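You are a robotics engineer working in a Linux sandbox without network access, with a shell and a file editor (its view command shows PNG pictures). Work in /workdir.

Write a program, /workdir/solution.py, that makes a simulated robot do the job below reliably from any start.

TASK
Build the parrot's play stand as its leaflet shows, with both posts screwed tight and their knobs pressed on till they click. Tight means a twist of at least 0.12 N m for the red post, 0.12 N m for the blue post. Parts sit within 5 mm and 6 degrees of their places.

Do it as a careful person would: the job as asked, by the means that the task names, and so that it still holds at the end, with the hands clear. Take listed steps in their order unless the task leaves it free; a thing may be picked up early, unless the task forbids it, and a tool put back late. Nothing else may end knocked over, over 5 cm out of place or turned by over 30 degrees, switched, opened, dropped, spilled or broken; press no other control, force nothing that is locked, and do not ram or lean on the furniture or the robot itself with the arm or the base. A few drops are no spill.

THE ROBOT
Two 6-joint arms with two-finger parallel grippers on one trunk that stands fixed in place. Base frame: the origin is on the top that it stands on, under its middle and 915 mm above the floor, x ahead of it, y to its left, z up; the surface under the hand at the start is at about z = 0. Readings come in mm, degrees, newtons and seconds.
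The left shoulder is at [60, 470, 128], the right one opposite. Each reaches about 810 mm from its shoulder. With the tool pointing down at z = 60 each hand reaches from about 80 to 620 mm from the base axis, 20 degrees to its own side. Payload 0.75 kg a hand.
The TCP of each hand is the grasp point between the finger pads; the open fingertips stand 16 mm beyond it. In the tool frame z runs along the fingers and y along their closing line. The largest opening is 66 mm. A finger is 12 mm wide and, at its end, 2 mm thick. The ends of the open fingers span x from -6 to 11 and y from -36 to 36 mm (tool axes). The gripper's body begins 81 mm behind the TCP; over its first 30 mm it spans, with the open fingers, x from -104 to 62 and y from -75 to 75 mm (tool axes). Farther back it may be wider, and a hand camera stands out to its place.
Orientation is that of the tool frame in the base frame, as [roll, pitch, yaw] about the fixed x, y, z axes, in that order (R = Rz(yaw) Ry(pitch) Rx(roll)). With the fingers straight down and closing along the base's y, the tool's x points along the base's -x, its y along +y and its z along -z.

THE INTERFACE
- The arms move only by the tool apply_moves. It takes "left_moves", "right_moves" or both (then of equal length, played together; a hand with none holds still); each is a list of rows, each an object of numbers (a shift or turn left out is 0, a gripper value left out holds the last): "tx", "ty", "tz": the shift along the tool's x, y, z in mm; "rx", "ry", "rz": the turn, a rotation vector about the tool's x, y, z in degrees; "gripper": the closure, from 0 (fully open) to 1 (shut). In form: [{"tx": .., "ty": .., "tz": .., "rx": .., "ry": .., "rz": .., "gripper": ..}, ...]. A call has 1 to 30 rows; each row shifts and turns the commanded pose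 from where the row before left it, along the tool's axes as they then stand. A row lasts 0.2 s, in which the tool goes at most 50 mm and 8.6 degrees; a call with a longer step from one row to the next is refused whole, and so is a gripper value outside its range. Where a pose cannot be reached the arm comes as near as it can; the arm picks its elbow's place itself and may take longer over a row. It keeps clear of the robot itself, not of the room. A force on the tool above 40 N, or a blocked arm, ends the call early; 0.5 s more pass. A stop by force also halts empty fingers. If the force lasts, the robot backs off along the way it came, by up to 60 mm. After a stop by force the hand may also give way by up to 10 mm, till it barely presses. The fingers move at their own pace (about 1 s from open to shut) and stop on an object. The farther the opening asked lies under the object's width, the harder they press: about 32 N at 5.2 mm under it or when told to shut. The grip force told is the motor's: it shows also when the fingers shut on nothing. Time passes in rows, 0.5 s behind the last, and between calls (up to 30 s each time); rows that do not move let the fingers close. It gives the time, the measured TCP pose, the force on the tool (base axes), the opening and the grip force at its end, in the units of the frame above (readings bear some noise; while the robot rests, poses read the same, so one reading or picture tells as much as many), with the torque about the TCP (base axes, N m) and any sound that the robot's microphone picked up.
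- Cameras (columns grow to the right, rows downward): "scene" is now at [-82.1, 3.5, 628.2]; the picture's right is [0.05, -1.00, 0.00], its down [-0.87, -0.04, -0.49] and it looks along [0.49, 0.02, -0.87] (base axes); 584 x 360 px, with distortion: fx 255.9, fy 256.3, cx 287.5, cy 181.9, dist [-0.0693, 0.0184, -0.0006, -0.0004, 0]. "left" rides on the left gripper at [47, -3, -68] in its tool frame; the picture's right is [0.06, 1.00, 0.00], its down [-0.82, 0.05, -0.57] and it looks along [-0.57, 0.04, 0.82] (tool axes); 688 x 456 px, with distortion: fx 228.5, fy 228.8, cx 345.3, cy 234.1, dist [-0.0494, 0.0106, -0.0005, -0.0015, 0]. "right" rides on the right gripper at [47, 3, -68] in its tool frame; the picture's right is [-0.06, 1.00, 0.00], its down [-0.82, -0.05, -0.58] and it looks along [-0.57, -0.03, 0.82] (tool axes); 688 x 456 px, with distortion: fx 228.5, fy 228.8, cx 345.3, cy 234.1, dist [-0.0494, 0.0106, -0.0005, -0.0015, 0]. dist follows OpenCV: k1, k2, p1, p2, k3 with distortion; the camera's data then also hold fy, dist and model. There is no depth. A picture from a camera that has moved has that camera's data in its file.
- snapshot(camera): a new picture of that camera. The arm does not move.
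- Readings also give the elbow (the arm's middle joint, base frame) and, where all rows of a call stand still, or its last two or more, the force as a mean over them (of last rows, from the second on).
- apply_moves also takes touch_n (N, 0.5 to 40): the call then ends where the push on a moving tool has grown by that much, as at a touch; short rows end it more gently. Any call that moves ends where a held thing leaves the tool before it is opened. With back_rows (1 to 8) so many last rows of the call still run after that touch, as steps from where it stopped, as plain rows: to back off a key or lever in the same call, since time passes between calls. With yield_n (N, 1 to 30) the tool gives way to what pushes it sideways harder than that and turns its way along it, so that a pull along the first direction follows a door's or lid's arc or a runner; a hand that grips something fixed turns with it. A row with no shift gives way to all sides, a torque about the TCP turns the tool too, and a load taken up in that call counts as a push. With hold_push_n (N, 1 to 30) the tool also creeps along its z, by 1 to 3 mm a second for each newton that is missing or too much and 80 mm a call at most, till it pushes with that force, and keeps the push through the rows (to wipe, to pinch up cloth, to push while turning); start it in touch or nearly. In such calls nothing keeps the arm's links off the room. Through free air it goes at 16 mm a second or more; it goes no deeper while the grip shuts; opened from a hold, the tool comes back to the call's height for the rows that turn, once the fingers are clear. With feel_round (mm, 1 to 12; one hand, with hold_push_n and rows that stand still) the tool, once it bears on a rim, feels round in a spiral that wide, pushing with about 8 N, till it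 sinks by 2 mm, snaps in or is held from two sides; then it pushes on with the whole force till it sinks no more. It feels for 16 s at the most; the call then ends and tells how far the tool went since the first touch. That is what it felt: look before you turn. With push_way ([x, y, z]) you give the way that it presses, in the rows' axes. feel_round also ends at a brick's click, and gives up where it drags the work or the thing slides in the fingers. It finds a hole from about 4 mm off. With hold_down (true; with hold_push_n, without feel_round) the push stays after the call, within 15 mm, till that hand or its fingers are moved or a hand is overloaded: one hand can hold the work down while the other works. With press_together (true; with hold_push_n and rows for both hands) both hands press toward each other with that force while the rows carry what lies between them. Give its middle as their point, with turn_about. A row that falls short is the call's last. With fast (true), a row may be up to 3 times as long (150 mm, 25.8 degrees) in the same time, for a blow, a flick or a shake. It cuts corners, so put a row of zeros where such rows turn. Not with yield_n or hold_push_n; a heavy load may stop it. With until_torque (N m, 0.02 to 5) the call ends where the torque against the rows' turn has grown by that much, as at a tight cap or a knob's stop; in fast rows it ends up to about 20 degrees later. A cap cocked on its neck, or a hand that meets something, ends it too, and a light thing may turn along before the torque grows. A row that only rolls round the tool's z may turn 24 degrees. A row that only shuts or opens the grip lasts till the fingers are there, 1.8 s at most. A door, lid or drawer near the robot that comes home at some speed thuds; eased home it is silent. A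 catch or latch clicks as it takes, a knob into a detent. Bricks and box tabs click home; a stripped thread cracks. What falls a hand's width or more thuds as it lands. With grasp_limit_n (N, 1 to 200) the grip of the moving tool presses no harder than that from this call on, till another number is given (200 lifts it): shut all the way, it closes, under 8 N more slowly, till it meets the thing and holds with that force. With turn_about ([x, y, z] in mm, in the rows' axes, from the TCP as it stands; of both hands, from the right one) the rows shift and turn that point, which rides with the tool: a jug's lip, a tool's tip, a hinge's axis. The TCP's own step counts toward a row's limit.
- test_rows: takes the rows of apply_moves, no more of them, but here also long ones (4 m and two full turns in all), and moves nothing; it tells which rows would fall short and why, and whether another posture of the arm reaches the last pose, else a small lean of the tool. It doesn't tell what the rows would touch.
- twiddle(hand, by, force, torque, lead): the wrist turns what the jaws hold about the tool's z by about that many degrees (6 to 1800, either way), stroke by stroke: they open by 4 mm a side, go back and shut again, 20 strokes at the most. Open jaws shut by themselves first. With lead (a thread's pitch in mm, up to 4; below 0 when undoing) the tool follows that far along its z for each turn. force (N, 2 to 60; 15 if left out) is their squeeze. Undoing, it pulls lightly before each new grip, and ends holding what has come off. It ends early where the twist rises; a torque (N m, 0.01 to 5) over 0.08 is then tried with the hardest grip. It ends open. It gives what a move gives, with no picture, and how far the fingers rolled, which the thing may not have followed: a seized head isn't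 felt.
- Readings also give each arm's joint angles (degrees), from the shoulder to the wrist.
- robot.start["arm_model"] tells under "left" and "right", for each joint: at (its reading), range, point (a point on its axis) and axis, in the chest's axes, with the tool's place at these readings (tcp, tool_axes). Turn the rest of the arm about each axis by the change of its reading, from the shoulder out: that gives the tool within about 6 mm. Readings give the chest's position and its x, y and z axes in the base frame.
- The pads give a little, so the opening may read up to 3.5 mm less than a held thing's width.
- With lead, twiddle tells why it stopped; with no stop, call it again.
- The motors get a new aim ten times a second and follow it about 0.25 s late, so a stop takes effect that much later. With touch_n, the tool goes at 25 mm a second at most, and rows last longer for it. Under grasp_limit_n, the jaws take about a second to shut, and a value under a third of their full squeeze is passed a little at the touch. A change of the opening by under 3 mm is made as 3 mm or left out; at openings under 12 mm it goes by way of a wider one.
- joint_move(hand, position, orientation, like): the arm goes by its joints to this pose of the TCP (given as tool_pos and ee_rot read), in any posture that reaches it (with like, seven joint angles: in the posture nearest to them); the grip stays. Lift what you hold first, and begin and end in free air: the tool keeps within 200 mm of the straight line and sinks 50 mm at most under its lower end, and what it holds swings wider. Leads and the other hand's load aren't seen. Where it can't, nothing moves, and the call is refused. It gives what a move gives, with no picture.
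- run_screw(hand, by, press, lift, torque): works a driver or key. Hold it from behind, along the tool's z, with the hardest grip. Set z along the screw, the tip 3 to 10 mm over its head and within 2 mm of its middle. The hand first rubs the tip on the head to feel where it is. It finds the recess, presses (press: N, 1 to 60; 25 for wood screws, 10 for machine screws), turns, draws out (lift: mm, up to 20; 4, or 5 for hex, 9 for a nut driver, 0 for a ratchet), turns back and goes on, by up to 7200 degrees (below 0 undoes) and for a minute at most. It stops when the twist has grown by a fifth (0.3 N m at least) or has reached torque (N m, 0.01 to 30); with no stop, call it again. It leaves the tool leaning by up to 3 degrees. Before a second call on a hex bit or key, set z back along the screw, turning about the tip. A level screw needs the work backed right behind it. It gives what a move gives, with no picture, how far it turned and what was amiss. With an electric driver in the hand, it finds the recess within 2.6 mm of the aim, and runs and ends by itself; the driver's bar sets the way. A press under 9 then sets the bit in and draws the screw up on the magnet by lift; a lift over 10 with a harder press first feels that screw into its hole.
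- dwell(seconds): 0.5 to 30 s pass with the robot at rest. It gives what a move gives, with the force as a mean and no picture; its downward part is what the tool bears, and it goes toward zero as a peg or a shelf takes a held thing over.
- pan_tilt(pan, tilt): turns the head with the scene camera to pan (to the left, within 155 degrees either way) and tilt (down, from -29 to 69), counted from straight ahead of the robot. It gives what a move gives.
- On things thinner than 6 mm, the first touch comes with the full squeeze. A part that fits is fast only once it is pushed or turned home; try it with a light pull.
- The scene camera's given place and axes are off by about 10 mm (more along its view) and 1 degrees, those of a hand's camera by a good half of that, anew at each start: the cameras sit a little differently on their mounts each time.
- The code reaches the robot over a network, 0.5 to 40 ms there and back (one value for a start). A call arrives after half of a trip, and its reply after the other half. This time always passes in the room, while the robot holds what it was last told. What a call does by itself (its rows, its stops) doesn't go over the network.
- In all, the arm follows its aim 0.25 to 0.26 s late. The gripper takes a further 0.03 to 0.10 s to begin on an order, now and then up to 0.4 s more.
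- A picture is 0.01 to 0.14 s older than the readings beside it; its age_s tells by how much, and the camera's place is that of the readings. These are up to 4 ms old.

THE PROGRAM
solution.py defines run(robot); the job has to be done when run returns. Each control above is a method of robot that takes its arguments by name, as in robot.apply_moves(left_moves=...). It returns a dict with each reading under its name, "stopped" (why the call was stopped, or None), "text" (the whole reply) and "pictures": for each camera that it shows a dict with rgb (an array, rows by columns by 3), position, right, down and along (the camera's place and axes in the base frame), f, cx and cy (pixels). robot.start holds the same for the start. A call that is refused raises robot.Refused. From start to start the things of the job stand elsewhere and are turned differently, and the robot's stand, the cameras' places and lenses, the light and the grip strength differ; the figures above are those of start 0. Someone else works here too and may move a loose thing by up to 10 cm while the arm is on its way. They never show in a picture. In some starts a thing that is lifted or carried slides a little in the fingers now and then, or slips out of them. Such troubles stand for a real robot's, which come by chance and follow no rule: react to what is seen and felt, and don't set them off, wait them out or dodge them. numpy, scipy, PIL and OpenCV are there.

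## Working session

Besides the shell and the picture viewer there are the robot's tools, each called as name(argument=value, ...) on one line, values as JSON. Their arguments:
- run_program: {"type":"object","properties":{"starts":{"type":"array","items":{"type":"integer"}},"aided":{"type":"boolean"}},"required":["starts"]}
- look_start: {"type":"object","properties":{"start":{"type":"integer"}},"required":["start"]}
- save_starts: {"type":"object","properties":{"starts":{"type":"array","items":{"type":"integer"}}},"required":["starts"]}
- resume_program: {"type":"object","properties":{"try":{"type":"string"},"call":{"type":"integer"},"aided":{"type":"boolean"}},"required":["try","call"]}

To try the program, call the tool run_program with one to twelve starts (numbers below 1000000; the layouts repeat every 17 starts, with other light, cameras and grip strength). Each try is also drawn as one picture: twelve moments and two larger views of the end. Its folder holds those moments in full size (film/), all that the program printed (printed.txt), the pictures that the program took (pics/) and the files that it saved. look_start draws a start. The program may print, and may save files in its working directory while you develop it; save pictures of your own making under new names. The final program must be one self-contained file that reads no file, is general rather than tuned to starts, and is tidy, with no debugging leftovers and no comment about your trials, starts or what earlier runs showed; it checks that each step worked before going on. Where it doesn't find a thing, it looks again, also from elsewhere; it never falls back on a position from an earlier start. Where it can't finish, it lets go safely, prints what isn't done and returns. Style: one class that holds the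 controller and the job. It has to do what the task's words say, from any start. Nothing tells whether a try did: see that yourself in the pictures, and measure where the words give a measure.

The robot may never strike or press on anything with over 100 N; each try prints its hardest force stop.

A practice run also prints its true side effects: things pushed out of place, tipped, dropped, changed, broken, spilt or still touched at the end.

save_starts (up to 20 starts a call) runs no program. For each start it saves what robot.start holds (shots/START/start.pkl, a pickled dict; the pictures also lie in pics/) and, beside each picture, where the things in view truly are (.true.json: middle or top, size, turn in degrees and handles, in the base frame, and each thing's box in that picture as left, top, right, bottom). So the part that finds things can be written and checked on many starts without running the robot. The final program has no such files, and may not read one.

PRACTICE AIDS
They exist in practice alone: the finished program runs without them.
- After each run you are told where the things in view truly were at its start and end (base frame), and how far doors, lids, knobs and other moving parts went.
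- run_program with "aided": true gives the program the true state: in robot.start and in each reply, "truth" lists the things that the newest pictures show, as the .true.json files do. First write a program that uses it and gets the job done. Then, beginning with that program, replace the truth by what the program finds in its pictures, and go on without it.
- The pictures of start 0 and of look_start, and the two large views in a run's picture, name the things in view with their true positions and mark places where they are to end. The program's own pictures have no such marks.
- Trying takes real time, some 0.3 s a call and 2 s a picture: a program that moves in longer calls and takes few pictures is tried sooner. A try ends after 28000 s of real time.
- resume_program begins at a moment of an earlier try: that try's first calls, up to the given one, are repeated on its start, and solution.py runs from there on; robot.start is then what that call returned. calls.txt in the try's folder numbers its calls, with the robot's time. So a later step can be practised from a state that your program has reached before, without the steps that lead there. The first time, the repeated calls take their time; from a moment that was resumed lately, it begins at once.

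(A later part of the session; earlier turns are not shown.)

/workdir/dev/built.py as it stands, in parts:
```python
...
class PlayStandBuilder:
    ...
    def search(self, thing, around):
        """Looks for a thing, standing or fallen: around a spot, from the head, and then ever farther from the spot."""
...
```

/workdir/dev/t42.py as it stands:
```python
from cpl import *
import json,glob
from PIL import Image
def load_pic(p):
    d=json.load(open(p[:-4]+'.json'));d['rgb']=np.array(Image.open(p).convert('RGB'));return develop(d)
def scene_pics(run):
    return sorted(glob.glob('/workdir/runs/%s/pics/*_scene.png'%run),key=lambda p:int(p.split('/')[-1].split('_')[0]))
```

```bash
cd /workdir; cat dev/t50.py; echo ------; cat dev/t45.py; echo ------; cat dev/sweep1.txt | head -80; cat dev/lk.py dev/cpl.py; nproc
```

```text
from lk import *
from t42 import load_pic
def step(B,n,hand,opening=66):
    p=load_pic('/workdir/runs/075_start146/pics/%d_%s.png'%(n,hand));arm=B.arms[hand]
    B.follow(arm,joints_for(hand,p.pose@inverse(arm.mount),arm.q));arm.opening=opening
    blank_fingers(p,arm.camera.place,opening);p.pose=B.where(arm.camera)
    B.look(hand,p);show(B,n);return p
def show(B,n):
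    t=B.things['cup 2'];P=inverse(B.seat_of(t))@B.where(t)
    print(n,'at',P[:3,3].round(1),'tilt %.1f'%angle_between(P[:3,2],Z),'share %.2f/%d'%(t.share,t.shown),'base %.2f'%B.base.share,'seated',B.is_seated(t))
def start():
    B,p,name,d=load('076_start146',678);B.report=lambda *w:0
    for t in B.things.values():
        if t.style: t.style=STYLES[t.kind]
    return B
if __name__=='__main__':
  for wide in (None,(3,3,4,6,6,0),(2,2,3,4,4,0)):
    print('wide',wide)
    B=start();t=B.things['cup 2'];p=step(B,714,'right')
    if wide: B.loosen(t,wide);B.look('right',p);show(B,'again')
    for n,h in ((716,'right'),(718,'right')):
        if n==716: B.loosen(t,(1.5,1.5,0,0,0,0))
        step(B,n,h)
    q=B.arms['right'].q;B.follow(B.arms['right'],np.array([-8,-32,100,0,92,0.]));step(B,721,'left')
    B.follow(B.arms['left'],np.array([8,-32,100,0,92,0.]));step(B,725,'right')
------
from offline import *
from multiprocessing import Pool
def job(a):
    n,x,y,yaw,front=a
    B=world(n)
    B.base.place=flat(x,y,0,yaw)
    for t in B.things.values(): t.found=True;t.home=B.where(t)
    corners=apply(B.base.place,lattice((-140,140),(-110,110),[0]))
    P=B.where(B.things['perch']);ax=P[:3,0]*np.sign(P[0,0]);ay=np.cross(Z,ax)
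    def tray(p):
        d=p-P[:3,3];return (np.abs(d@ax)<135)&(d@ay>-24)&(d@ay<250)
    edge=np.vstack([spread(corners[i],corners[j]) for i,j in((0,1),(1,3),(3,2),(2,0))])
    if tray(edge).any() or length(edge[:,:2]).min()<55 or edge[:,0].max()>440 or edge[:,1].min()<-275: return None
    bare=~tray(TABLE)&(length(TABLE[...,:2])>62)&~((TABLE[...,0]>front)&(np.abs(TABLE[...,1]+20)<130))&(TABLE[...,1]>-250)
    B.bare=bare;B.bare_table=lambda *a:bare
    log=[]
    B.report=lambda *w:log.append(w)
    B.park=lambda a:0;B.look=lambda name:0;B.take=lambda *a:0;B.set_down=lambda *a:0
    o=''
    for name,seat in seats().items():
        t=B.things[name];log.clear()
        w=B.choose(t,B.where(t),B.seat_of(t),t.style.rise)
        if w.cost>=8:
            B.hand_over(t,w.cost-2)
            o+=' | %s %.0f %s'%(name,w.cost,'-> %.0f %s'%(log[0][1],log[0][2].round().astype(int)) if log else 'NONE' if w.cost>99 else '')
        B.put(t,seat,np.zeros(6),B.base)
    return '%s%s'%(a[1:],o)
if __name__=='__main__':
    J=eval(sys.argv[1])
    with Pool(2) as p:
        for r in p.imap(job,J):
            if r: print(r,flush=True)
------
(225, -80, -180, 450)
(225, -80, -165, 450)
(225, -80, -90, 450)
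(225, -80, -15, 450)
(225, -80, 0, 450) | cup 2 inf -> 3 [ 56 120   0]
(225, -80, 15, 450) | cup 1 inf -> 4 [ 60 120   0] | cup 2 inf -> 4 [ 60 120   0]
(225, -80, 90, 450) | cup 1 inf -> 1 [ 56 120   0]
(225, -80, 165, 450)
(240, -112, -180, 450) | red knob inf -> 0 [240 -42  26]
(240, -112, -165, 450)
(240, -112, -105, 450)
(240, -112, -90, 450) | green ring inf -> 11 [ 210 -112   26] | blue knob inf -> 0 [ 170 -112   26]
(240, -112, -75, 450) | green ring inf -> 11 [ 245 -111   26] | blue knob inf -> 0 [ 172 -130   26]
(240, -112, -15, 450)
(240, -112, 0, 450) | cup 2 inf -> 1 [ 76 120   0]
(240, -112, 15, 450) | cup 1 inf -> 1 [76 96  0] | cup 2 inf -> 2 [76 96  0]
(240, -112, 75, 450) | cup 1 inf -> 0 [96 56  0]
(240, -112, 90, 450) | cup 1 inf -> 1 [ 76 120   0]
(240, -112, 105, 450) | red knob inf -> 0 [308 -94  26] | cup 1 inf -> 1 [356  36   0]
(240, -112, 165, 450) | red knob inf -> 0 [258 -44  26]
(263, -76, -180, 450)
(263, -76, -165, 450) | yellow ring 13 -> 10 [245  -8  26]
(263, -76, -150, 450)
(263, -76, -135, 450)
(263, -76, -120, 450) | green ring 8  | blue knob inf -> 0 [202 -41  26]
(263, -76, -105, 450) | green ring 10  | blue knob inf -> 0 [195 -58  26]
(263, -76, -90, 450) | blue knob inf -> 0 [193 -76  26]
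(263, -76, -75, 450) | green ring 9 
(263, -76, -60, 450) | green ring 8 
(263, -76, -45, 450)
(263, -76, -30, 450)
(263, -76, -15, 450)
(263, -76, 0, 450) | cup 2 9 -> 1 [  68 -100    0]
(263, -76, 15, 450) | cup 1 inf -> 1 [ 80 120   0] | cup 2 inf -> 1 [ 80 120   0]
(263, -76, 30, 450) | cup 1 inf -> 1 [80 96  0]
(263, -76, 45, 450) | cup 1 inf -> 1 [ 76 100   0]
(263, -76, 60, 450) | cup 1 inf -> 0 [104  60   0]
(263, -76, 75, 450) | cup 1 inf -> 0 [104  60   0]
(263, -76, 90, 450) | cup 1 inf -> 0 [ 96 -60   0]
(263, -76, 105, 450) | cup 1 inf -> 1 [ 76 120   0]
(263, -76, 120, 450) | cup 1 inf -> 1 [ 56 120   0]
(263, -76, 135, 450) | red knob inf -> 0 [312 -27  26] | cup 1 inf -> 1 [ 80 100   0]
(263, -76, 150, 450) | red knob inf -> 0 [298 -15  26] | cup 1 inf -> 1 [76 76  0]
(263, -76, 165, 450) | red knob inf -> 0 [281  -8  26]
(265, -105, -180, 450) | red knob inf -> 0 [265 -35  26]
(265, -105, -165, 450)
(265, -105, -150, 450) | blue knob inf -> 0 [230 -44  26]
(265, -105, -105, 450) | blue knob inf -> 0 [197 -87  26]
(265, -105, -90, 450) | blue knob inf -> 0 [ 235 -105   26]
(265, -105, -75, 450) | green ring inf -> 11 [ 236 -113   26] | blue knob inf -> 0 [ 197 -123   26]
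(265, -105, -30, 450)
(265, -105, -15, 450)
(265, -105, 0, 450)
(265, -105, 15, 450) | cup 1 inf -> 1 [80 80  0] | cup 2 inf -> 1 [80 80  0]
(265, -105, 30, 450) | cup 1 inf -> 1 [100  80   0] | cup 2 inf -> 1 [96 64  0]
(265, -105, 75, 450) | cup 1 inf -> 0 [120  60   0]
(265, -105, 90, 450) | cup 1 inf -> 0 [96 64  0]
(265, -105, 105, 450) | red knob inf -> 1 [294 -97  26] | cup 1 inf -> 0 [96 64  0]
(265, -105, 150, 450) | red knob inf -> 0 [300 -44  26] | cup 1 inf -> 1 [96 56  0]
(265, -105, 165, 450) | perch 9 -> 3 [283 -37  26] | red knob inf -> 0 [283 -37  26]
from core import *
import hooks
def load(run,n):
    d=pickle.load(open('/workdir/runs/%s/lk/%d.pkl'%(run,n),'rb'))
    B=PlayStandBuilder.__new__(PlayStandBuilder);B.__dict__.update(d['state'])
    for k,f in kit().items(): B.things[k].form=f;B.things[k].__dict__.setdefault('home',pose(-99*Z));B.things[k].__dict__.setdefault('handled',True)
    p=develop(d['pic']);p.free=np.unpackbits(d['free'])[:p.free.size].reshape(p.free.shape);name=B.lastname
    p.pose=B.where(B.cameras[name]);B.report=lambda *w:print(*w)
    return B,p,name,d
from core import *
import hooks
def cp(run,n):
    d=pickle.load(open('/workdir/runs/%s/cp/%d.pkl'%(run,n),'rb'))
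    B=PlayStandBuilder.__new__(PlayStandBuilder);B.__dict__.update(d['state'])
    for k,f in kit().items():
        t=B.things[k];t.form=f;t.style=STYLES.get(t.kind);t.seat=seats().get(k)
        if t.style: t.ends=t.style.ends
    for t in B.things.values(): t.__dict__.setdefault('home',pose(-99*Z));t.__dict__.setdefault('handled',False)
    B.report=lambda *w:print(*w)
    return B
def why(B,arm,tools,opening):
    q=B.joints_to(arm,tools);spare=leeway(q-arm.errors[:6]).min(-1)
    for k in range(len(tools)):
        if np.isnan(q[k]).any(): print(k,'nan');continue
        c=B.clearances(arm,q[k],opening,alone=True).min(-2)
        print(k,q[k,0].round(),q[k,-1].round(),'spare %.0f'%spare[k],'step %.0f'%np.abs(np.diff(q[k],axis=0)).max(),[round(float(g.min()),1) for g in np.split(c,[TIPS,FINGERS],-1)])
2
```

```bash
cd /workdir; ls runs | tail -40; grep -h "left at" runs/07[0-3]*/printed.txt | head -5; cat dev/hooks.py | head -120
```

```text
070_start118
071_start118
072_start118
073_start120
073_start121
073_start122
073_start123
073_start124
073_start125
073_start126
073_start127
073_start128
073_start129
073_start130
073_start131
074_start132
074_start133
074_start134
074_start135
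074_start136
074_start137
074_start138
074_start139
074_start140
074_start141
074_start142
074_start148
075_start143
075_start144
075_start145
075_start146
075_start147
075_start153
075_start157
075_start165
075_start174
075_start182
075_start199
075_start216
076_start146
"""Dev wrapper: logs calls, saves overlays and checkpoints."""
from core import *
import built,traceback
class Spy:
    def __init__(s,robot,B): s.r=robot;s.B=B;s.start=robot.start;s.Refused=robot.Refused;s.calls=0;s.seen={};s.last=robot.start;s.truth=robot.start.get('truth');s.robot0=s.truth or []
    def __getattr__(s,name):
        f=getattr(s.r,name)
        def g(**kw):
            if s.calls>=getattr(s.B,'limit',1e9): raise RuntimeError('call limit')
            s.calls+=1;r=f(**kw)
            if name=='snapshot': s.B.lastname=kw['camera'];s.B.lastdata=r['pictures'][kw['camera']]
            if r.get('truth'):
                s.truth=r['truth']
                held=[a.held.kind for a in s.B.arms.values() if a.held] if hasattr(s.B,'arms') else []
                for t in s.truth:
                    c=np.array(t['centre']);old=s.seen.setdefault(t['name'],[])
                    if not any(length(c-o)<4.5 for o in old):
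                        if old and len(old)>=sum(u['name']==t['name'] for u in s.robot0) and not any(h in t['name'] for h in held): s.B.report('   TRUTH',t['name'],c,t['yaw'],t['tilt'])
                        old.append(c)
            if name not in('snapshot','test_rows'):
                s.last=r;extra=[l for l in r['text'].split('\n') if l and not l.startswith(('left_','right_','clock','chest','head','stops so far')) and 'joints allow' not in l]
                if extra: s.B.report('   TEXT',name,' | '.join(extra))
            return r
        return g
class Dev(PlayStandBuilder):
    keep=True
    def __init__(s,robot,resume=None):
        s.out=open('out.txt','w');s.t0=time.time();s.n=0;s.moves=[];s.verbose=True
        os.makedirs('ov',exist_ok=True);os.makedirs('lk',exist_ok=True);os.makedirs('cp',exist_ok=True)
        if resume:
            d=pickle.load(open(resume,'rb'));s.__dict__.update(d['state']);s.robot=Spy(robot,s);s.robot.calls=d['calls'];s.reading=robot.start
            for n,f in kit().items():
                t=s.things[n];t.form=f;t.style=STYLES.get(t.kind);t.seat=seats().get(n)
                if t.style: t.ends=t.style.ends
            for t in s.things.values(): t.__dict__.setdefault('home',pose(-99*Z));t.__dict__.setdefault('handled',False)
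        else: super().__init__(Spy(robot,s))
    def report(s,*w):
        if w[0]=='  slide': return
        print('%4d %5.0f'%(s.robot.calls,s.reading.get('clock',0)),*[round(x,2) if isinstance(x,float) else x for x in w],file=s.out,flush=True)
    def dump(s,path,picture):
        forms={t.name:t.form for t in s.things.values()}
        for t in s.things.values(): t.form=None
        st={k:v for k,v in s.__dict__.items() if k not in('out','robot','t0','reading','moves','lastdata','limit','most_troubles')}
        pickle.dump(dict(state=st,pic=s.lastdata,free=np.packbits(picture.free),truth=s.robot.truth),open(path,'wb'))
        for t in s.things.values(): t.form=forms[t.name]
    def checkpoint(s,tag=''):
        st={k:v for k,v in s.__dict__.items() if k not in('out','robot','t0','reading','moves','lastdata','limit','most_troubles')}
        pickle.dump(dict(state=st,calls=s.robot.calls),open('cp/%d.pkl'%s.robot.calls,'wb'));s.report('CHECKPOINT',tag,'real %.0f'%(time.time()-s.t0))
        if tag=='trouble':
            s.most_troubles=getattr(s,'most_troubles',99)-1
            if s.most_troubles<=0: raise RuntimeError('trouble limit')
    def look(s,name,picture=None):
        cam=s.cameras[name];picture=picture or s.take_picture(name);p0=s.where(cam)
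        if s.keep: s.dump('lk/%d.pkl'%s.robot.calls,picture)
        super().look(name,picture)
        if s.verbose: s.report('  look',name,gap(p0,s.where(cam)),' '.join('%s:%d/%d'%(t.name[0]+t.name.split()[-1][0],100*t.share,t.shown) for t in s.known() if t.shown>(5 if s.verbose==2 else 20) and (s.verbose==2 or t is s.base or t.parent or t.share<.4)))
        cv2.imwrite('ov/%04d_%s.jpg'%(s.robot.calls,name),overlay(s,picture,name,1.5,label='%d %s'%(s.robot.calls,name)),[cv2.IMWRITE_JPEG_QUALITY,90])
        return picture
    def track(s,arm,postures,free=True,**o):
        q0=arm.q.copy();r=super().track(arm,postures,free,**o)
        s.moves.append((arm.hand,q0,[s.as_told(arm,q) for q in postures[-4:]],arm.q.copy(),free,r,len(postures),s.robot.calls))
        return r
    def errors(s):
        if not s.robot.truth: return
        TR=truth_poses(s.robot.truth);o=[]
        for t in s.known():
            c=[v for k,v in TR.items() if k==t.name or t.name[-1].isdigit() and k[:3]==t.name[:3]]
            if c: P=s.where(t);Q=min(c,key=lambda Q:length(Q[:3,3]-P[:3,3]));o.append('%s %s'%(t.name,(P[:3,3]-Q[:3,3]).round().astype(int)))
        s.report('ERR',' '.join(o))
    def guarded(s,f):
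        try: f()
        except Exception: s.report(traceback.format_exc());print(traceback.format_exc()[-120:])
        pickle.dump(s.moves,open('moves.pkl','wb'));s.report('END real %.0f'%(time.time()-s.t0))
```

```bash
cd /workdir; cat src/c_parts.py; cat src/g_motion.py
```

```text
# ---------------------------------------------------------------- the kit

TRAY_FLOOR, TRAY_RIM, BASE_TOP = 5.0, 13.0, 26.0
POST_X, POST_Y, STUD, SHOULDER, POST_LENGTH = 108.0, 72.0, 14.0, 174.0, 205.0
SLOT_X, SLOT_Y, SLOT_DEPTH = 45.0, -30.0, 16.0
CUP_X, CUP_Y = 102.4, -54.9
STAIRS = [(-52.5 + 35 * k, 50.0 + 28 * k) for k in range(4)]  # middle and top of each step of a ladder side
NOTCH_DEPTH, PEG = 12.0, 4.4
BOTH = (-1, 1)


def base_shape():
    edges = [prism(rectangle(-140, 140, -110, 110, 0), BASE_TOP * Z, 'wood', 5.0)]
    probes = [(lattice((-125, -65, -20, 20, 65, 125), (-98, -5, 25), [BASE_TOP]), 'wood', 1.0),
              (spokes(24) * [190, 160, 0] + BASE_TOP * Z, 'wood', -0.3)]
    for sign, hue in zip(BOTH, ('red', 'blue')):
        disc = np.array([sign * POST_X, POST_Y, BASE_TOP])
        edges += [circle(disc, Z, 28.7, hue, True),
                  outline(rectangle(sign * SLOT_X - 4.35, sign * SLOT_X + 4.35, SLOT_Y - 70.4, SLOT_Y + 70.4, BASE_TOP),
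                          Z, 'dark', True)]
        probes += [(disc + 21 * spokes(8), hue, 1.0), (disc + 37 * spokes(8), hue, -0.5)]
    return shape(edges, solids=[box(-140, 140, -110, 110, 0, BASE_TOP),
                                *[drum(29, BASE_TOP, BASE_TOP + 8.5, sign * CUP_X, CUP_Y) for sign in BOTH]],
                 probes=probes, period=360)


def post_shape(hue):
    """The origin is the tip of the threaded stud."""
    heights = np.linspace(35, 165, 6)
    return shape([circle(SHOULDER * Z, Z, 11, hue), circle(STUD * Z, -Z, 11, hue), circle(POST_LENGTH * Z, Z, 5, 'wood')],
                 [rod((STUD + 8) * Z, SHOULDER * Z, 11, hue), rod(SHOULDER * Z, (POST_LENGTH - 1) * Z, 5, 'wood')],
                 solids=[drum(3, 0, STUD), drum(11, STUD, SHOULDER), drum(5, SHOULDER, POST_LENGTH)],
                 probes=[(lattice((-4, 4), (-4, 4), heights), hue, 1.0), (lattice((-14, 14), (-14, 14), heights), hue, -0.4),
                         (lattice([0], [0], (0, 200)), hue, -0.3), (lattice([0], [0], (182, 190, 198)), 'wood', 0.1)],
                 rest=3.0, falls=[pose((-94, 0, 11)) @ about(1, 90)])


def ring_shape(hue):
    edges = [circle(13.7 * Z, Z, 12, hue, side=-1)]
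    for top, way in ((16, Z), (0, -Z)):
        edges += [circle(top * Z - 2.3 * way, way, 24, hue, bevel=(1, 0)), circle(top * Z, way, 21.7, hue, bevel=(0, 1))]
    return shape(edges, [rod(2 * Z, 14 * Z, 24, hue)], solids=[drum(6, 0.5, 15.5, *17.5 * way[:2]) for way in spokes(12)],
                 probes=[(18 * spokes(12) + 14 * Z, hue, 1.0), (35 * spokes(12) + 9 * Z, hue, -0.7)])


def knob_shape(hue):
    return shape(ball=(11.9 * Z, 15.7, hue), solids=[drum(14.5, 6.5, 17.5), drum(10.5, 0, 23.5)],
                 probes=[(9 * spokes(8) + 12 * Z, hue, 1.0), (25 * spokes(12) + 12 * Z, hue, -2.0)])


def perch_shape():
    ends = [(sign * POST_X - 12, sign * POST_X + 12) for sign in BOTH]
    along = np.linspace(-114, 114, 14)
    return shape([*[prism(rectangle(*end, -12, 12, 0), 18 * Z, 'wood') for end in ends],
                  *[circle(sign * POST_X * X + 9 * (Z + way), way, 5.5, 'dark', True, step=2) for sign in BOTH for way in (Z, -Z)]],
                 [rod((-96, 0, 9), (96, 0, 9), 9, 'wood')],
                 solids=[box(-96, 96, -9, 9, 0, 18, 0), *[box(*end, -12, 12, 0, 18) for end in ends]],
                 probes=[(lattice(along, (-4, 4), [10]), 'wood', 1.0), (lattice(along, (-19, 19), [10]), 'wood', -1.0),
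                         (lattice((-130, 130), [0], [10]), 'wood', -0.3)], period=180)


def side_shape():
    """A ladder side stands across x, with its tall end toward +y."""
    corners, solids, inside, outside = [(-70, 0), (70, 0)], [], [], [(0, -80, 25), (0, 80, 25), (0, 80, 105)]
    for middle, top in STAIRS[::-1]:
        floor = top - NOTCH_DEPTH
        corners += [(middle + 17.5, top), (middle + 5.1, top), (middle + 5.1, floor), (middle - 5.1, floor),
                    (middle - 5.1, top), (middle - 17.5, top)]
        solids += [box(-4, 4, middle - 17.5, middle + 17.5, 0, floor), box(-4, 4, middle - 17.5, middle - 5.1, floor - 5, top),
                   box(-4, 4, middle + 5.1, middle + 17.5, floor - 5, top)]
        inside += [(0, middle + shift, height) for shift in (-11, 11) for height in (15, top - 5)]
        outside += [(0, middle - 5, top + 15), (-12, middle, 0), (12, middle, 0)]
    edges = prism([(-4, y, z) for y, z in corners], 8 * X, 'orange')
    return shape([edges[(edges[:, 2] > 12) | (np.abs(edges[:, 1]) > 45)]], solids=solids, period=360,
                 probes=[(np.array(inside, float), 'orange', 1.0), (np.array(outside, float), 'orange', -0.8)])


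def rung_shape():
    """The origin is the middle of the rung, which lies along x."""
    along = np.linspace(-35, 35, 6)
    return shape([circle(sign * end * X, sign * X, radius, 'wood', step=2) for sign in BOTH for end, radius in ((39, 7.5), (55, PEG))],
                 [rod(-39 * X, 39 * X, 7.5, 'wood'), *[rod(sign * 39 * X, sign * 55 * X, PEG, 'wood') for sign in BOTH]],
                 solids=[box(-39, 39, -7.5, 7.5, -7.5, 7.5, 0), box(-55, 55, -PEG, PEG, -PEG, PEG, 0)],
                 probes=[(lattice(along, (-3, 3), [0]), 'wood', 0.75), (lattice((-49, 49), [0], [0]), 'wood', 0.25),
                         (lattice(along, (-15, 15), [0]), 'wood', -1.0), (lattice((-64, 64), [0], [0]), 'wood', -0.5)],
                 period=180, rest=7.3)


def cup_shape():
    return shape([circle(35 * Z, Z, 27.1, 'steel', True)], well=(circle(1.5 * Z, Z, 20.75, 'steel'), 24.5, 35),
                 solids=[drum(23.3, 0, 17), drum(26.5, 17, 34.5)],
                 probes=[(27.5 * way[None] + 35 * Z, 'rim %d' % (k % 12), 1 / 24) for k, way in enumerate(spokes(24))])


HOLDERS = {'post': shape(solids=[drum(13, -3, STUD)]), 'side': shape(solids=[box(-9, 9, -42, 42, 0, 12)])}  # fixed to the trays


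def finger_shape(opening):
    """The edges of the fingers that their own camera sees, in the tool's frame."""
    lines = (((7, 0, 16), (-2.4, 0, 15.9), (0, -1, 0.3)), ((-2.4, 0, 15.9), (-28.86, 7.25, -55), (-0.3, -1, 0)),
             ((7.84, 2.43, 14), (15.29, 19.91, -25), (1, 1, 0)))
    return shape([line((a + opening / 2 * Y) * [1, sign, 1], (b + opening / 2 * Y) * [1, sign, 1], (0.3, 0, -1),
                       np.multiply(out, [1, sign, 1]), 'finger', True, 2.0) for a, b, out in lines for sign in BOTH])


def kit():
    """The shape of each thing by its name, in the order in which they are best searched for."""
    return {'base': base_shape(), 'red post': post_shape('red'), 'blue post': post_shape('blue'),
            'red knob': knob_shape('red'), 'blue knob': knob_shape('blue'),
            'yellow ring': ring_shape('yellow'), 'green ring': ring_shape('green'), 'perch': perch_shape(),
            **{f'side {k}': side_shape() for k in (1, 2)}, **{f'rung {k}': rung_shape() for k in (1, 2, 3, 4)},
            **{f'cup {k}': cup_shape() for k in (1, 2)}}

    # ------------------------------------------------------------ room
    # Joint angles in plans are the true ones; as_told() turns them into readings.

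    def posture(self, arm):
        return arm.q + arm.errors[:6] + arm.errors[6:] * burdens(arm.hand, arm.q)

    def as_told(self, arm, q):
        return q - arm.errors[:6] - arm.errors[6:] * burdens(arm.hand, q - arm.errors[:6])

    def footing(self, arm):
        return arm.tool.parent.place @ pose(-SHOULDERS[arm.hand])

    def joints_to(self, arm, tools, near=np.zeros(6)):
        return joints_for(arm.hand, inverse(self.footing(arm)) @ tools @ inverse(arm.tool.place), near)

    def arm_spheres(self, arm, q=None, opening=None):
        spheres = arm_spheres(arm.hand, self.posture(arm) if q is None else q, arm.opening if opening is None else opening)
        spheres[..., :3] = apply(self.footing(arm), spheres[..., :3])
        return spheres

    def room(self, spheres, things):
        """The distance of each sphere from the things and the surroundings, as far as it matters."""
        least = np.minimum(spheres[..., 2] - spheres[..., 3], 35.0)
        scene = [(thing.form, self.where(thing)) for thing in things] + [(form, np.eye(4)) for form in SURROUNDINGS]
        scene += [(HOLDERS[thing.kind], thing.home) for thing in things if thing.kind in HOLDERS and thing.parent is self.base]
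        for form, place in scene:
            points = apply(inverse(place), spheres[..., :3])
            near = (np.abs(points - form.middle) < form.half + spheres[..., 3:] + 35).all(-1)
            if near.any():
                distances = np.min([distance_to(solid, points[near]) for solid in form.solids], 0)
                least[near] = np.minimum(least[near], distances - spheres[near][:, 3])
        return least

    def clearances(self, arm, q, opening=None, alone=False):
        """How far each sphere of the arm keeps from everything else at these postures, its own foot and limbs included.

        Unless alone, what it holds counts as part of it, and the other arm as an obstacle.
        """
        spheres = self.arm_spheres(arm, q, opening)
        limbs = spheres[..., -LIMBS:, :]
        own = np.concatenate([limbs[..., :LIMBS // 2 + 2, :], limbs[..., :1, :] + FOOT], -2)
        floors, is_limb = np.zeros(spheres.shape[-2]), np.arange(spheres.shape[-2]) >= spheres.shape[-2] - LIMBS
        floors[FINGERS:] = TRAY_RIM
        floors[:-LIMBS] += TALLEST_PART * self.surveying
        if arm.held and not alone:
            tools, count = self.footing(arm) @ links(arm.hand, q)[0], len(arm.held.form.beads)
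            spheres = np.concatenate([spheres, moved_spheres(tools @ arm.held.place, arm.held.form.beads)], -2)
            floors, is_limb = np.r_[floors, np.full(count, TRAY_FLOOR)], np.pad(is_limb, (0, count))
        least = np.min([self.room(spheres, [thing for thing in self.known() if thing is not arm.held]),
                        spheres[..., 2] - spheres[..., 3] - floors, np.where(is_limb, np.inf, sphere_gaps(spheres, own) - 5)], 0)
        return least if alone else np.minimum(least, sphere_gaps(spheres, self.other_arms(arm.hand)) - 12)

    def rate(self, arm, tools, opening):
        """Costs and joint angles for a stack of ways, each a list of tool poses; the cost is infinite where one fails."""
        q = self.joints_to(arm, tools)
        spare = leeway(q - arm.errors[:6]).min(-1)
        fine = (spare > 0) & (np.abs(q[..., 4]).min(-1) > 10) & (np.abs(np.diff(q, axis=-2, prepend=q[..., :1, :])).max((-1, -2)) < 45)
        costs = np.full(fine.shape, np.inf)
        if fine.any():
            clear = np.concatenate([self.clearances(arm, some, opening, alone=True).min(-2)
                                    for some in np.array_split(q[fine], fine.sum() // 100 + 1)])
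            groups = np.stack([group.min(-1) for group in np.split(clear, [TIPS, FINGERS], -1)], -1)
            costs[fine] = np.where((groups > [-1.5, 0, 2]).all(-1), 0, np.inf) + (
                3 * (np.maximum(1 - groups / [4, 9, 28], 0) ** 2).sum(-1) + 3 * np.maximum(4.3 - groups[:, 2], 0)
                + np.maximum(12 - spare[fine], 0) / 8
                + np.maximum(np.abs(q[fine][:, 0, 3]) - 20, 0) / 60 + np.abs(q[fine][:, 0, 5]) / 400
                + np.maximum(30 - np.abs(q[fine][:, 0, 4]), 0) / 20 + np.maximum(58 - q[fine][..., 2].min(-1), 0) / 10)
        return costs, q

    def plan(self, arm, goal, margin=30.0, grace=0.0):
        """A chain of postures that leads the arm to the goal with room to spare, or None.

        The room has to grow toward the margin from each end on; for a way of grace, it need only not shrink.
        """
        start = self.posture(arm)
        ends = np.array([start, goal])
        at_ends = self.clearances(arm, ends)

        def free(a, b):
            q = joint_way(a, b, int(np.abs((b - a) * LEVERS).sum() / 25) + 2)
            away = np.abs((q[:, None] - ends) * LEVERS).sum(-1, keepdims=True)
            needs = np.minimum(at_ends.min(-1, keepdims=True) + 0.1 * away, at_ends + 0.1 * np.maximum(away - grace, 0))
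            return (self.clearances(arm, q) >= np.minimum(needs.min(1) - 0.5, margin)).all()

        if at_ends[1].min() < -6:
            return None
        if free(start, goal):
            return [start, goal]
        chance = np.random.default_rng(0)
        for boldness in (0.3, 0.6, 1.2):
            vias = []
            for end, other in (ends, ends[::-1]):
                tool = links(arm.hand, end)[0]
                raised = joints_for(arm.hand, np.array([shifted(tool, (Z - back * tool[:3, 2]) * rise / (1 + back))
                                                        for back in (0, 3) for rise in (30, 70, 120, 180)]), end)
                drawn = end + chance.normal(size=(24, 6)) * [15, 15, 25, 15, 40, 40] * boldness + [0, -35 * boldness, 0, 0, 0, 0]
                drawn += (other - end) * chance.uniform(0, 0.4, (24, 1))
                vias.append([end] + [via for via in np.vstack([raised, drawn])
                                     if leeway(via - arm.errors[:6]) > 0 and abs(via[4]) > 20 and free(end, via)])
            chains = sorted(([start, a, b, goal] for a in vias[0] for b in vias[1]),
                            key=lambda chain: length(np.diff(chain, axis=0) * LEVERS).sum())
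            for chain in chains[:40] + chains[40::6]:
                if free(chain[1], chain[2]):
                    return chain
        return None

    # ------------------------------------------------------------ moving

    def rows_to(self, arm, aims):
        """The rows that take the commanded pose through the aims."""
        rows = []
        for aim in aims:
            step = gap(arm.aim, aim)
            for part in between(arm.aim, aim, int(max(length(step[:3]) / 49, length(step[3:]) / 8.5)) + 1):
                step = gap(np.eye(4), inverse(arm.aim) @ part)
                rows.append(dict(zip(('tx', 'ty', 'tz', 'rx', 'ry', 'rz'), step.tolist()), gripper=arm.closure))
                arm.aim = part
        return rows

    def command(self, arm, aims, **options):
        """Moves the commanded pose through the aims, and tells what went amiss, if anything."""
        for first in range(0, len(aims), 24):
            rows = self.rows_to(arm, aims[first:first + 24])
            for some in (rows[:30], rows[30:]):
                amiss = some and self.note(self.robot.apply_moves(**{arm.hand + '_moves': some}, **options))
                if amiss:
                    self.guess_aim(arm)
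                    if arm.held:
                        self.allow_slip(arm, 3)
                        self.note(self.robot.dwell(seconds=1.0))
                    return amiss
        return None

    def guess_aim(self, arm):
        """After a stop, or a skill of the robot's own, the commanded pose is only roughly known."""
        arm.aim, arm.aim_known = links(arm.hand, self.ahead(arm, arm.q)[0])[0], False

    def reset_aim(self, arm):
        """Tells the arm outright to stay where it is, so that rows count from a known pose again."""
        self.guess_aim(arm)
        with suppress(self.robot.Refused):
            self.note(self.robot.joint_move(hand=arm.hand, position=arm.aim[:3, 3].tolist(),
                                            orientation=Rotation.from_matrix(arm.aim[:3, :3]).as_euler('xyz', degrees=True).tolist(),
                                            like=list(self.reading[arm.hand + '_joint angles'])))
            arm.aim_known = True

    def ahead(self, arm, told, lead=np.zeros(6)):
        """The command that brings the joints to these angles, and the terms of which their trail is made up.

        lead is 1 or -1 for a joint that is moving, and 0 for one that is to stay.
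        """
        load = burdens(arm.hand, told)
        terms = np.c_[load, lead, lead * np.abs(load)]
        return told + (arm.trail * terms).sum(1) + arm.bias, terms

    def track(self, arm, postures, free=True, **options):
        """Leads the arm through the postures; in free air, it learns from where it ends how its joints trail."""
        aims, before, lead = [], arm.q, np.zeros(6)
        for q in postures:
            told = self.as_told(arm, q)
            lead = np.clip(lead + (told - before) / 0.12, -1, 1)
            aim, terms = self.ahead(arm, told, lead)
            aims.append(aim)
            before = told
        stopped = self.command(arm, links(arm.hand, np.array(aims))[0], **options)
        arm.aim_known &= not free or abs(told[4]) < 15 or np.abs((told - arm.q) * LEVERS).max() < 25
        if free and arm.aim_known and abs(told[4]) > 15:
            linked = (arm.trail_covariance @ terms[..., None])[..., 0]
            gains = linked / ((linked * terms).sum(1) + (0.18 + 0.6 * (1 - np.abs(lead))) ** 2)[:, None]
            short = np.clip(told - arm.q, -0.6, 0.6) + arm.bias
            arm.trail += gains * short[:, None]
            arm.bias = 0.55 * short
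            arm.trail_covariance += (0.03 * TRAIL_SPREAD[:, None]) ** 2 * np.eye(3) - gains[:, :, None] * linked[:, None]
        return stopped

    def travel(self, arm, goal, insist=True):
        """Takes the arm to a posture by a clear way; if it insists, the other arm has to make room."""
        if not arm.aim_known:
            self.reset_aim(arm)
        chain = self.plan(arm, goal) or self.plan(arm, goal, 30.0, 150.0) or self.plan(arm, goal, 12.0, 150.0)
        if not chain and insist and self.park(self.other(arm), insist=False):
            return self.travel(arm, goal, insist=False)
        if not chain:
            raise Trouble(f'the {arm.hand} arm finds no clear way')
        dense = np.vstack([joint_way(a, b, 30) for a, b in zip(chain, chain[1:])])
        tools = links(arm.hand, dense)[0]
        steps = np.max([length(np.diff(tools[:, :3, 3], axis=0)) / 42, length(turn_of(inverse(tools[:-1]) @ tools[1:])) / 7.5,
                        np.abs(np.diff(dense, axis=0)).max(1) / 8], 0)
        clock = np.r_[0, np.cumsum(steps + 1e-9)]
        count = int(clock[-1]) + 1
        times = np.interp(np.arange(1, count + 4), [0, 1, count + 0.01, count + 2], [0, min(0.5, clock[-1] / 3), max(clock[-1] - 0.7, clock[-1] * 2 / 3), clock[-1]])
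        self.expect_free(self.track(arm, np.array([np.interp(times, clock, joint) for joint in dense.T]).T))

    def expect_free(self, stopped):
        if stopped:
            raise Trouble(stopped)

    def reaches(self, arm, tools):
        """Whether the arm can take these poses from its present posture."""
        q = self.joints_to(arm, tools, self.posture(arm))
        return leeway(q - arm.errors[:6]).min() > min(leeway(arm.q), -2.5) - 0.5

    def glide(self, arm, tool, pace=15.0, **options):
        """Moves the tool along a straight line, by pace a row."""
        here = self.where(arm.tool)
        step = gap(here, tool)
        tools = between(here, tool, int(max(length(step[:3]), 4 * length(step[3:])) / pace) + 1)
        if not self.reaches(arm, tools):
            raise Trouble(f'the {arm.hand} arm cannot reach')
        q = self.joints_to(arm, tools, self.posture(arm))
        self.expect_free(self.track(arm, np.vstack([q, q[-1]]), **options))

    def creep(self, arm, change, **options):
        """Turns some joints a little; the others are told to stay where their friction holds them best."""
        self.expect_free(self.track(arm, self.posture(arm) + np.outer((0.5, 1, 1), change), **options))

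    def wiggle(self, arm, change, ways):
        """Turns the commanded joints by change, and swings them to and fro along three ways."""
        times = np.linspace(0, 1, 17)[1:, None]
        swings = np.sqrt(np.abs(np.sin(np.pi * times))) * np.sin(2 * np.pi * (times * [2.5, 2.5, 1.6] + [0, 0.25, 0]))
        aims = joints_for(arm.hand, arm.aim, arm.q) + np.minimum(4 * times, 1) * change + swings @ ways
        self.expect_free(self.command(arm, links(arm.hand, aims)[0]))

    def grip(self, arm, opening, **options):
        arm.closure = float(np.clip(1 - opening / OPEN, 0, 1))
        self.command(arm, [arm.aim], **options)

    def park(self, arm, insist=True):
        """Takes an arm out of the way, and tells whether it had to move."""
        rest = np.array([8 * np.sign(SHOULDERS[arm.hand][1]), -32, 100, 0, 92, 0])
        away = np.abs(self.posture(arm) - rest).max() > 5
        if away:
            self.travel(arm, rest, insist)
        return away

    def take_post(self, arm, tools, costs, others):
        """Takes a hand to the cheapest of the poses that it can get to clear of other spheres; tells whether there was one."""
        if arm.closure:
            self.grip(arm, OPEN)
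        more, q = self.rate(arm, tools[:, None], OPEN)
        costs = np.where(more < np.inf, costs + more + np.abs(q[:, 0, 5]) / 200, np.inf)
        roomy = (q[k, 0] for k in np.argsort(costs)[:120] if costs[k] < np.inf and self.clearances(arm, q[k]).min() > 16
                 and sphere_gaps(self.arm_spheres(arm, q[k]), others).min() > 35)
        for posture in islice(roomy, 6):
            if self.plan(arm, posture):
                self.travel(arm, posture)
                return True
        return False

    def view(self, arm, spot, distance=370.0):
        """Takes a picture of a spot on the table with a hand's camera from above, if the arm can."""
        eye, point = arm.camera.place[:3, 3], np.r_[spot, 0.0]
        tools = (pose(point) @ ANY_YAW[:, None] @ about(1, np.array([0, -15, -30.0])) @ DOWN
                 @ pose(-eye - distance * unit([-0.27, 0, 1]))).reshape(-1, 4, 4)
        if self.take_post(arm, tools, angle_between(apply(tools, eye[None])[:, 0] - point, Z) / 15, self.other_arms(arm.hand)):
            return self.take_picture(arm.hand)
        return None

    def watch(self, arm, points, way):
        """Posts a hand's camera where it best adds to what the other hand sees of the points, out of that one's way."""
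        def sharpness(cameras, spheres):
            sights = apply(inverse(cameras), points)
            seen = (np.abs(sights[..., :2]) < sights[..., 2:] * [1.2, 0.85]).all(-1) & np.array(
                [~behind_spheres(spheres, camera[:3, 3], points) for camera in cameras])
            ways = unit(points - cameras[:, None, :3, 3])[..., :2]
            return (np.eye(2) - 0.95 * ways[..., None] * ways[..., None, :]) * (seen / length(sights) ** 2)[..., None, None]

        worker, eye = self.other(arm), arm.camera.place[:3, 3]
        spheres = np.vstack([moved_spheres(self.where(thing), thing.form.beads) for thing in self.known() if thing is not self.base])
        spheres = spheres[sphere_gaps(spheres, np.c_[points, np.zeros(len(points))]) > 25]
        tools = (pose(points.mean(0)) @ ANY_YAW[:, None, None] @ about(1, np.array([-38, -25, -10.0]))[:, None] @ DOWN
                 @ pose(-eye - np.outer((130, 170, 230, 320), unit([-0.57, 0, 1])))).reshape(-1, 4, 4)
        both = (sharpness(self.where(worker.camera)[None], spheres) + np.eye(2) / 900 ** 2
                + sharpness(tools @ arm.camera.place, np.vstack([spheres, self.arm_spheres(worker)])))
        swept = self.arm_spheres(worker, self.joints_to(worker, way, self.posture(worker))).reshape(-1, 4)
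        return self.take_post(arm, tools, np.linalg.eigvalsh(both).min((1, 2)) ** -0.5 / 25, swept[~np.isnan(swept[:, 0])])
```

```bash
cd /workdir; for r in runs/073_start*; do awk -v r=$r '/CHECKPOINT DONE/{print r, $5,$6, "|", last} /left at/{last=$0}' $r/out.txt | grep -E " cup " ; done; for r in runs/06[2-9]_start* runs/07[0-2]_start*; do [ -f $r/out.txt ] && awk -v r=$r '/CHECKPOINT DONE/{print r, $5,$6, "|", last} /left at/{last=$0}' $r/out.txt | grep -E " cup " ; done | tail -60
```

```text
runs/073_start120 cup 1 |  735   989 left at [ 0.28 -0.24  0.37  0.09  0.31 14.91] 0.82 102.0
runs/073_start120 cup 2 |  780  1056 left at [  0.31   0.05   0.24  -0.58   0.35 164.98] 0.89 102.0
runs/073_start121 cup 1 |  637   855 left at [ 0.02 -0.46 -0.16 -0.42  0.5  15.17] 0.75 106.0
runs/073_start121 cup 2 |  666   893 left at [   0.92    0.43   -0.16    0.54    0.43 -165.12] 0.99 67.94
runs/073_start122 cup 1 |  642   864 left at [-0.58 -0.33  1.84 -1.21 -0.15 15.05] 0.86 117.0
runs/073_start122 cup 2 |  695   936 left at [   1.07   -0.65    0.74    0.89   -0.18 -179.8 ] 0.76 110.0
runs/073_start123 cup 1 |  746   899 left at [ -0.74  -0.32   0.38  -0.01  -0.8  -45.01] 0.89 87.0
runs/073_start123 cup 2 |  793   976 left at [  1.45  -0.27   0.87  -0.33   0.22 135.06] 0.83 92.0
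runs/073_start124 cup 1 |  643   867 left at [-0.5   0.84  0.83  0.27  0.29 15.07] 0.86 105.0
runs/073_start124 cup 2 |  690   935 left at [  0.62  -1.07   1.56  -1.88  -1.62 164.93] 0.81 104.0
runs/073_start125 cup 1 |  662   864 left at [-0.22 -0.84  0.78 -0.2   0.55 14.89] 0.88 120.0
runs/073_start125 cup 2 |  711   933 left at [  0.91  -0.07   0.34  -0.37   0.77 165.13] 0.82 104.0
runs/073_start126 cup 1 |  656   884 left at [ 0.76  0.07  0.89  0.39  0.43 14.96] 0.75 106.0
runs/073_start126 cup 2 |  686   927 left at [  -1.48    0.06   -0.48    0.67    0.31 -164.82] 0.91 64.51
runs/073_start127 cup 1 |  646   897 left at [ 0.53 -0.34  1.    0.42  0.7  15.08] 0.71 105.0
runs/073_start127 cup 2 |  676   940 left at [   1.35    0.62   -0.31    0.92    0.58 -165.32] 0.82 67.96
runs/073_start128 cup 1 |  683   909 left at [ 0.17 -0.    0.35 -0.1   0.69 14.99] 0.81 110.0
runs/073_start128 cup 2 |  738   987 left at [  0.19  -0.36   0.95   0.03   0.43 164.97] 0.78 102.0
runs/073_start129 cup 1 |  679   938 left at [-0.95  0.81  0.93  0.22  0.27 14.96] 0.79 105.0
runs/073_start129 cup 2 |  706   978 left at [   0.19    0.43   -0.04    1.56    0.93 -165.02] 0.92 66.5
runs/073_start130 cup 1 |  636   878 left at [-0.21 -0.77  1.3  -1.13  0.08 15.14] 0.75 110.0
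runs/073_start130 cup 2 |  681   943 left at [  0.13  -0.02   1.51   0.11   0.12 179.87] 0.84 109.0
runs/073_start131 cup 1 |  823   991 left at [ 0.41  1.27  0.3  -0.03 -0.3  15.04] 0.86 108.0
runs/073_start131 cup 2 |  874  1065 left at [ 1.07  0.45 -1.45  0.08  0.15  0.25] 0.91 107.0
runs/063_start100 cup 1 |  645   864 left at [ 0.51 -0.27  1.56 -0.46 -0.46 -0.01] 0.91 106.0
runs/063_start100 cup 2 |  677   909 left at [ 0.74  0.97 -0.07  0.3  -0.33 -0.06] 0.87 68.0
runs/063_start101 cup 1 |  645   899 left at [-0.48 -1.64  0.52 -0.14  0.2   0.16] 0.85 120.0
runs/063_start101 cup 2 |  673   940 left at [ 1.13  1.09 -0.48  0.36 -0.45 -0.08] 0.82 66.92
runs/063_start102 cup 1 |  735   976 left at [-1.19 -0.27 -0.75 -0.18  0.5  -0.15] 0.71 96.0
runs/063_start102 cup 2 |  760  1001 left at [-1.65  0.36  0.71 -0.2   0.11  0.07] 0.87 108.0
runs/063_start90 cup 1 |  646   884 left at [ 0.04 -0.95  0.49  0.22  0.58  0.2 ] 0.8 102.0
runs/063_start90 cup 2 |  675   921 left at [-0.11  1.16 -0.35  0.25 -0.46  0.03] 0.82 66.56
runs/063_start91 cup 1 |  643   868 left at [ 0.61 -0.95  0.79 -0.08  0.64  0.17] 0.77 110.0
runs/063_start91 cup 2 |  671   908 left at [-0.71  1.29 -0.09  0.45 -0.2   0.37] 0.9 67.39
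runs/063_start92 cup 1 |  652   838 left at [ 0.04 -0.34  0.1   0.06  0.48 -0.14] 0.84 109.0
runs/063_start92 cup 2 |  680   878 left at [-1.38 -0.63  0.   -0.02 -0.53 -0.07] 0.97 67.34
runs/063_start93 cup 1 |  686   891 left at [-0.36 -1.45  0.15 -0.13  0.51 -0.02] 0.78 103.0
runs/063_start93 cup 2 |  731   957 left at [-1.3  -0.86  1.31 -0.06  0.48  0.09] 0.87 107.0
runs/063_start94 cup 1 |  668   884 left at [ 0.3  -0.69  0.97  0.14  0.34 -0.09] 0.82 105.0
runs/063_start94 cup 2 |  698   926 left at [-0.63  0.35 -0.08  0.1  -0.68  0.23] 0.88 64.36
runs/063_start95 cup 1 |  662   889 left at [-0.17  0.76  0.23 -0.03  0.29  0.05] 0.93 105.0
runs/063_start95 cup 2 |  711   980 left at [-1.22  0.11  0.76 -0.69 -0.44  0.15] 0.79 85.0
runs/063_start98 cup 1 |  661   878 left at [ 0.14 -0.04  0.03  0.21  0.3  -0.29] 0.88 120.0
runs/063_start98 cup 2 |  689   917 left at [ 0.09  1.08 -0.31  0.4  -0.57 -0.39] 0.94 66.98
runs/063_start99 cup 1 |  642   868 left at [ 0.07  0.16  0.61 -0.01  0.58 -0.09] 0.69 104.0
runs/063_start99 cup 2 |  687   934 left at [ 0.84 -0.5  -1.99  0.42 -0.76  0.06] 0.76 110.0
runs/067_start103 cup 1 |  673   907 left at [ 0.26  0.67  1.14  0.24  0.48 -0.16] 0.84 106.0
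runs/067_start103 cup 2 |  713   960 left at [0.72 1.89 0.05 0.97 0.35 0.05] 0.87 68.0
runs/067_start104 cup 1 |  677   877 left at [-1.31 -0.04  1.35  0.06  0.16 -0.17] 0.83 109.0
runs/067_start104 cup 2 |  722   940 left at [ 1.32  0.6   1.11  0.07 -1.26 -0.05] 0.82 120.0
runs/067_start105 cup 1 |  731  1030 left at [-0.8  -0.93  0.6  -0.04  0.09  0.01] 0.8 109.0
runs/067_start105 cup 2 |  765  1074 left at [-0.63 -0.94 -0.59  0.58 -0.63 -0.01] 0.89 65.22
runs/067_start106 cup 1 |  689   814 left at [-0.35  2.03  0.11  0.21 -0.89  0.18] 0.76 84.0
runs/067_start106 cup 2 |  738   885 left at [ 0.55 -0.27  0.49 -0.08  0.09 -0.17] 0.86 95.0
runs/067_start107 cup 1 |  684   914 left at [-0.02  0.11  0.81  0.39  0.21 -0.01] 0.85 101.0
runs/067_start107 cup 2 |  737   984 left at [-0.26 -2.3   1.4  -0.42  0.27  0.28] 0.79 107.0
runs/067_start108 cup 1 |  660   882 left at [ 0.56  0.02  0.63 -0.32  0.63  0.08] 0.74 113.0
runs/067_start108 cup 2 |  688   921 left at [ 1.2   0.57 -0.31  0.3  -1.23 -0.04] 0.97 66.82
runs/067_start109 cup 1 |  642   841 left at [ 0.69 -0.86  1.34  0.34  0.33 -0.1 ] 0.79 117.0
runs/067_start109 cup 2 |  687   905 left at [ 0.13 -0.6   2.16  0.74 -0.05 -0.16] 0.81 109.0
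runs/067_start110 cup 1 |  691   940 left at [-0.05 -1.25  2.14 -1.37 -0.43 -0.03] 0.79 120.0
runs/067_start110 cup 2 |  736  1008 left at [ 0.49  1.62 -0.01  1.51 -0.07 -0.14] 0.78 112.0
runs/067_start111 cup 1 |  662   890 left at [-0.42  0.05  1.12  0.29  0.45 -0.11] 0.81 103.0
runs/067_start111 cup 2 |  707   954 left at [ 0.2   0.89 -0.9   1.73 -0.34  0.14] 0.82 109.0
runs/067_start112 cup 1 |  740  1012 left at [ 0.14 -0.29  0.34  0.07  0.44  0.13] 0.83 101.0
runs/067_start112 cup 2 |  791  1082 left at [ 0.5  -0.78  0.97 -0.1  -0.07 -0.07] 0.82 104.0
runs/067_start113 cup 1 |  651   877 left at [ 0.27 -0.85  0.71  0.27  0.51  0.07] 0.74 106.0
runs/067_start113 cup 2 |  698   941 left at [0.61 0.28 2.33 0.57 0.03 0.04] 0.78 110.0
runs/067_start114 cup 1 |  758  1057 left at [ 0.96  1.02  0.59 -0.24  0.08 -0.1 ] 0.78 105.0
runs/067_start114 cup 2 |  849  1198 left at [ 1.25  0.55 -0.11 -0.37  0.52  0.12] 0.88 102.0
runs/069_start105 cup 1 |  659   916 left at [ 0.21  0.12  1.4  -0.79 -0.46  0.12] 0.79 110.0
runs/069_start105 cup 2 |  689   960 left at [ 0.65 -0.08 -0.46  0.41 -0.61 -0.18] 0.91 64.63
runs/069_start110 cup 1 |  664   908 left at [ 0.95 -0.21  1.78 -0.15  0.39 -0.1 ] 0.76 118.0
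runs/069_start110 cup 2 |  709   975 left at [-0.54 -0.67  1.63  0.47 -0.87 -0.17] 0.71 108.0
runs/069_start115 cup 1 |  635   850 left at [-0.67 -0.71  1.31  0.36  0.33 -0.11] 0.78 103.0
runs/069_start115 cup 2 |  682   914 left at [ 1.1   0.69  0.67 -0.16 -0.27  0.05] 0.87 107.0
runs/069_start116 cup 1 |  703   942 left at [ 0.74 -0.26  0.26 -0.03  0.58  0.02] 0.77 108.0
runs/069_start116 cup 2 |  728   980 left at [ 1.38  0.11 -0.03  0.09 -0.87  0.15] 0.92 63.74
runs/069_start117 cup 1 |  695   945 left at [-0.35 -0.13  0.77  0.11  0.14  0.01] 0.83 113.0
runs/069_start117 cup 2 |  721   986 left at [ 0.94  0.67 -0.32  0.87  0.34 -0.07] 0.9 67.84
runs/069_start119 cup 1 |  839  1106 left at [-1.08  0.89 -0.29  0.67  0.63 -0.1 ] 0.71 92.0
runs/069_start119 cup 2 |  862  1128 left at [-0.88  0.02  0.62 -0.39  0.52 -0.1 ] 0.82 103.0
```

```bash
cd /workdir; python3 - <<'E'
import glob,re,collections
import numpy as np
D=collections.defaultdict(list)
for f in sorted(glob.glob('runs/06*/out.txt')+glob.glob('runs/07*/out.txt')):
    last=None
    for l in open(f):
        if 'left at' in l: last=l
        m=re.search(r'CHECKPOINT DONE (.*) real',l)
        if m and last:
            k=[w for w in m.group(1).split() if w in('post','ring','perch','knob','side','rung','cup')][0]
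            s=last.split(']')[-1].split()
            D[k].append((float(s[0]),float(s[1]),f));last=None
for k,v in D.items():
    a=np.array([x[:2] for x in v]);print(k,len(v),np.percentile(a[:,0],[0,5,25,50,75]).round(2),np.percentile(a[:,1],[0,5,25,50,75]).round(0))
    print('   ',[(x[0],round(x[1]),x[2][5:-8]) for x in sorted(v)[:6]])
E
```

```text
perch 48 [0.73 0.89 0.93 0.96 0.97] [123. 126. 138. 147. 154.]
    [(0.73, 136, '071_start118'), (0.85, 138, '072_start118'), (0.89, 123, '067_start111'), (0.89, 187, '073_start128'), (0.9, 123, '067_start103'), (0.91, 135, '073_start125')]
post 88 [0.74 0.85 0.9  0.93 0.95] [ 90. 114. 129. 135. 144.]
    [(0.74, 136, '067_start114'), (0.8, 149, '073_start128'), (0.82, 128, '069_start119'), (0.83, 99, '067_start111'), (0.85, 114, '063_start102'), (0.85, 131, '073_start121')]
ring 88 [0.4  0.64 0.77 0.84 0.89] [16. 19. 48. 50. 54.]
    [(0.4, 45, '063_start102'), (0.48, 51, '069_start119'), (0.62, 46, '069_start116'), (0.62, 47, '073_start126'), (0.64, 49, '069_start115'), (0.64, 52, '073_start129')]
knob 84 [0.84 0.92 0.95 0.98 1.  ] [22. 22. 31. 48. 49.]
    [(0.84, 49, '063_start91'), (0.85, 40, '073_start121'), (0.9, 22, '063_start90'), (0.91, 46, '067_start106'), (0.92, 22, '067_start111'), (0.92, 31, '067_start104')]
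side 84 [0.76 0.85 0.92 0.93 0.95] [ 45. 120. 125. 128. 137.]
    [(0.76, 130, '067_start114'), (0.84, 158, '069_start116'), (0.85, 127, '067_start110'), (0.85, 128, '063_start101'), (0.85, 138, '063_start90'), (0.87, 122, '063_start99')]
rung 168 [0.56 0.64 0.73 0.81 0.86] [83. 85. 88. 89. 90.]
    [(0.56, 88, '073_start128'), (0.58, 91, '063_start98'), (0.59, 86, '063_start92'), (0.59, 94, '067_start107'), (0.6, 96, '069_start117'), (0.61, 91, '067_start114')]
cup 84 [0.68 0.71 0.78 0.82 0.87] [ 64.  65.  91. 105. 109.]
    [(0.68, 111, '076_start146'), (0.69, 104, '063_start99'), (0.71, 92, '069_start119'), (0.71, 96, '063_start102'), (0.71, 105, '073_start127'), (0.71, 108, '069_start110')]
```

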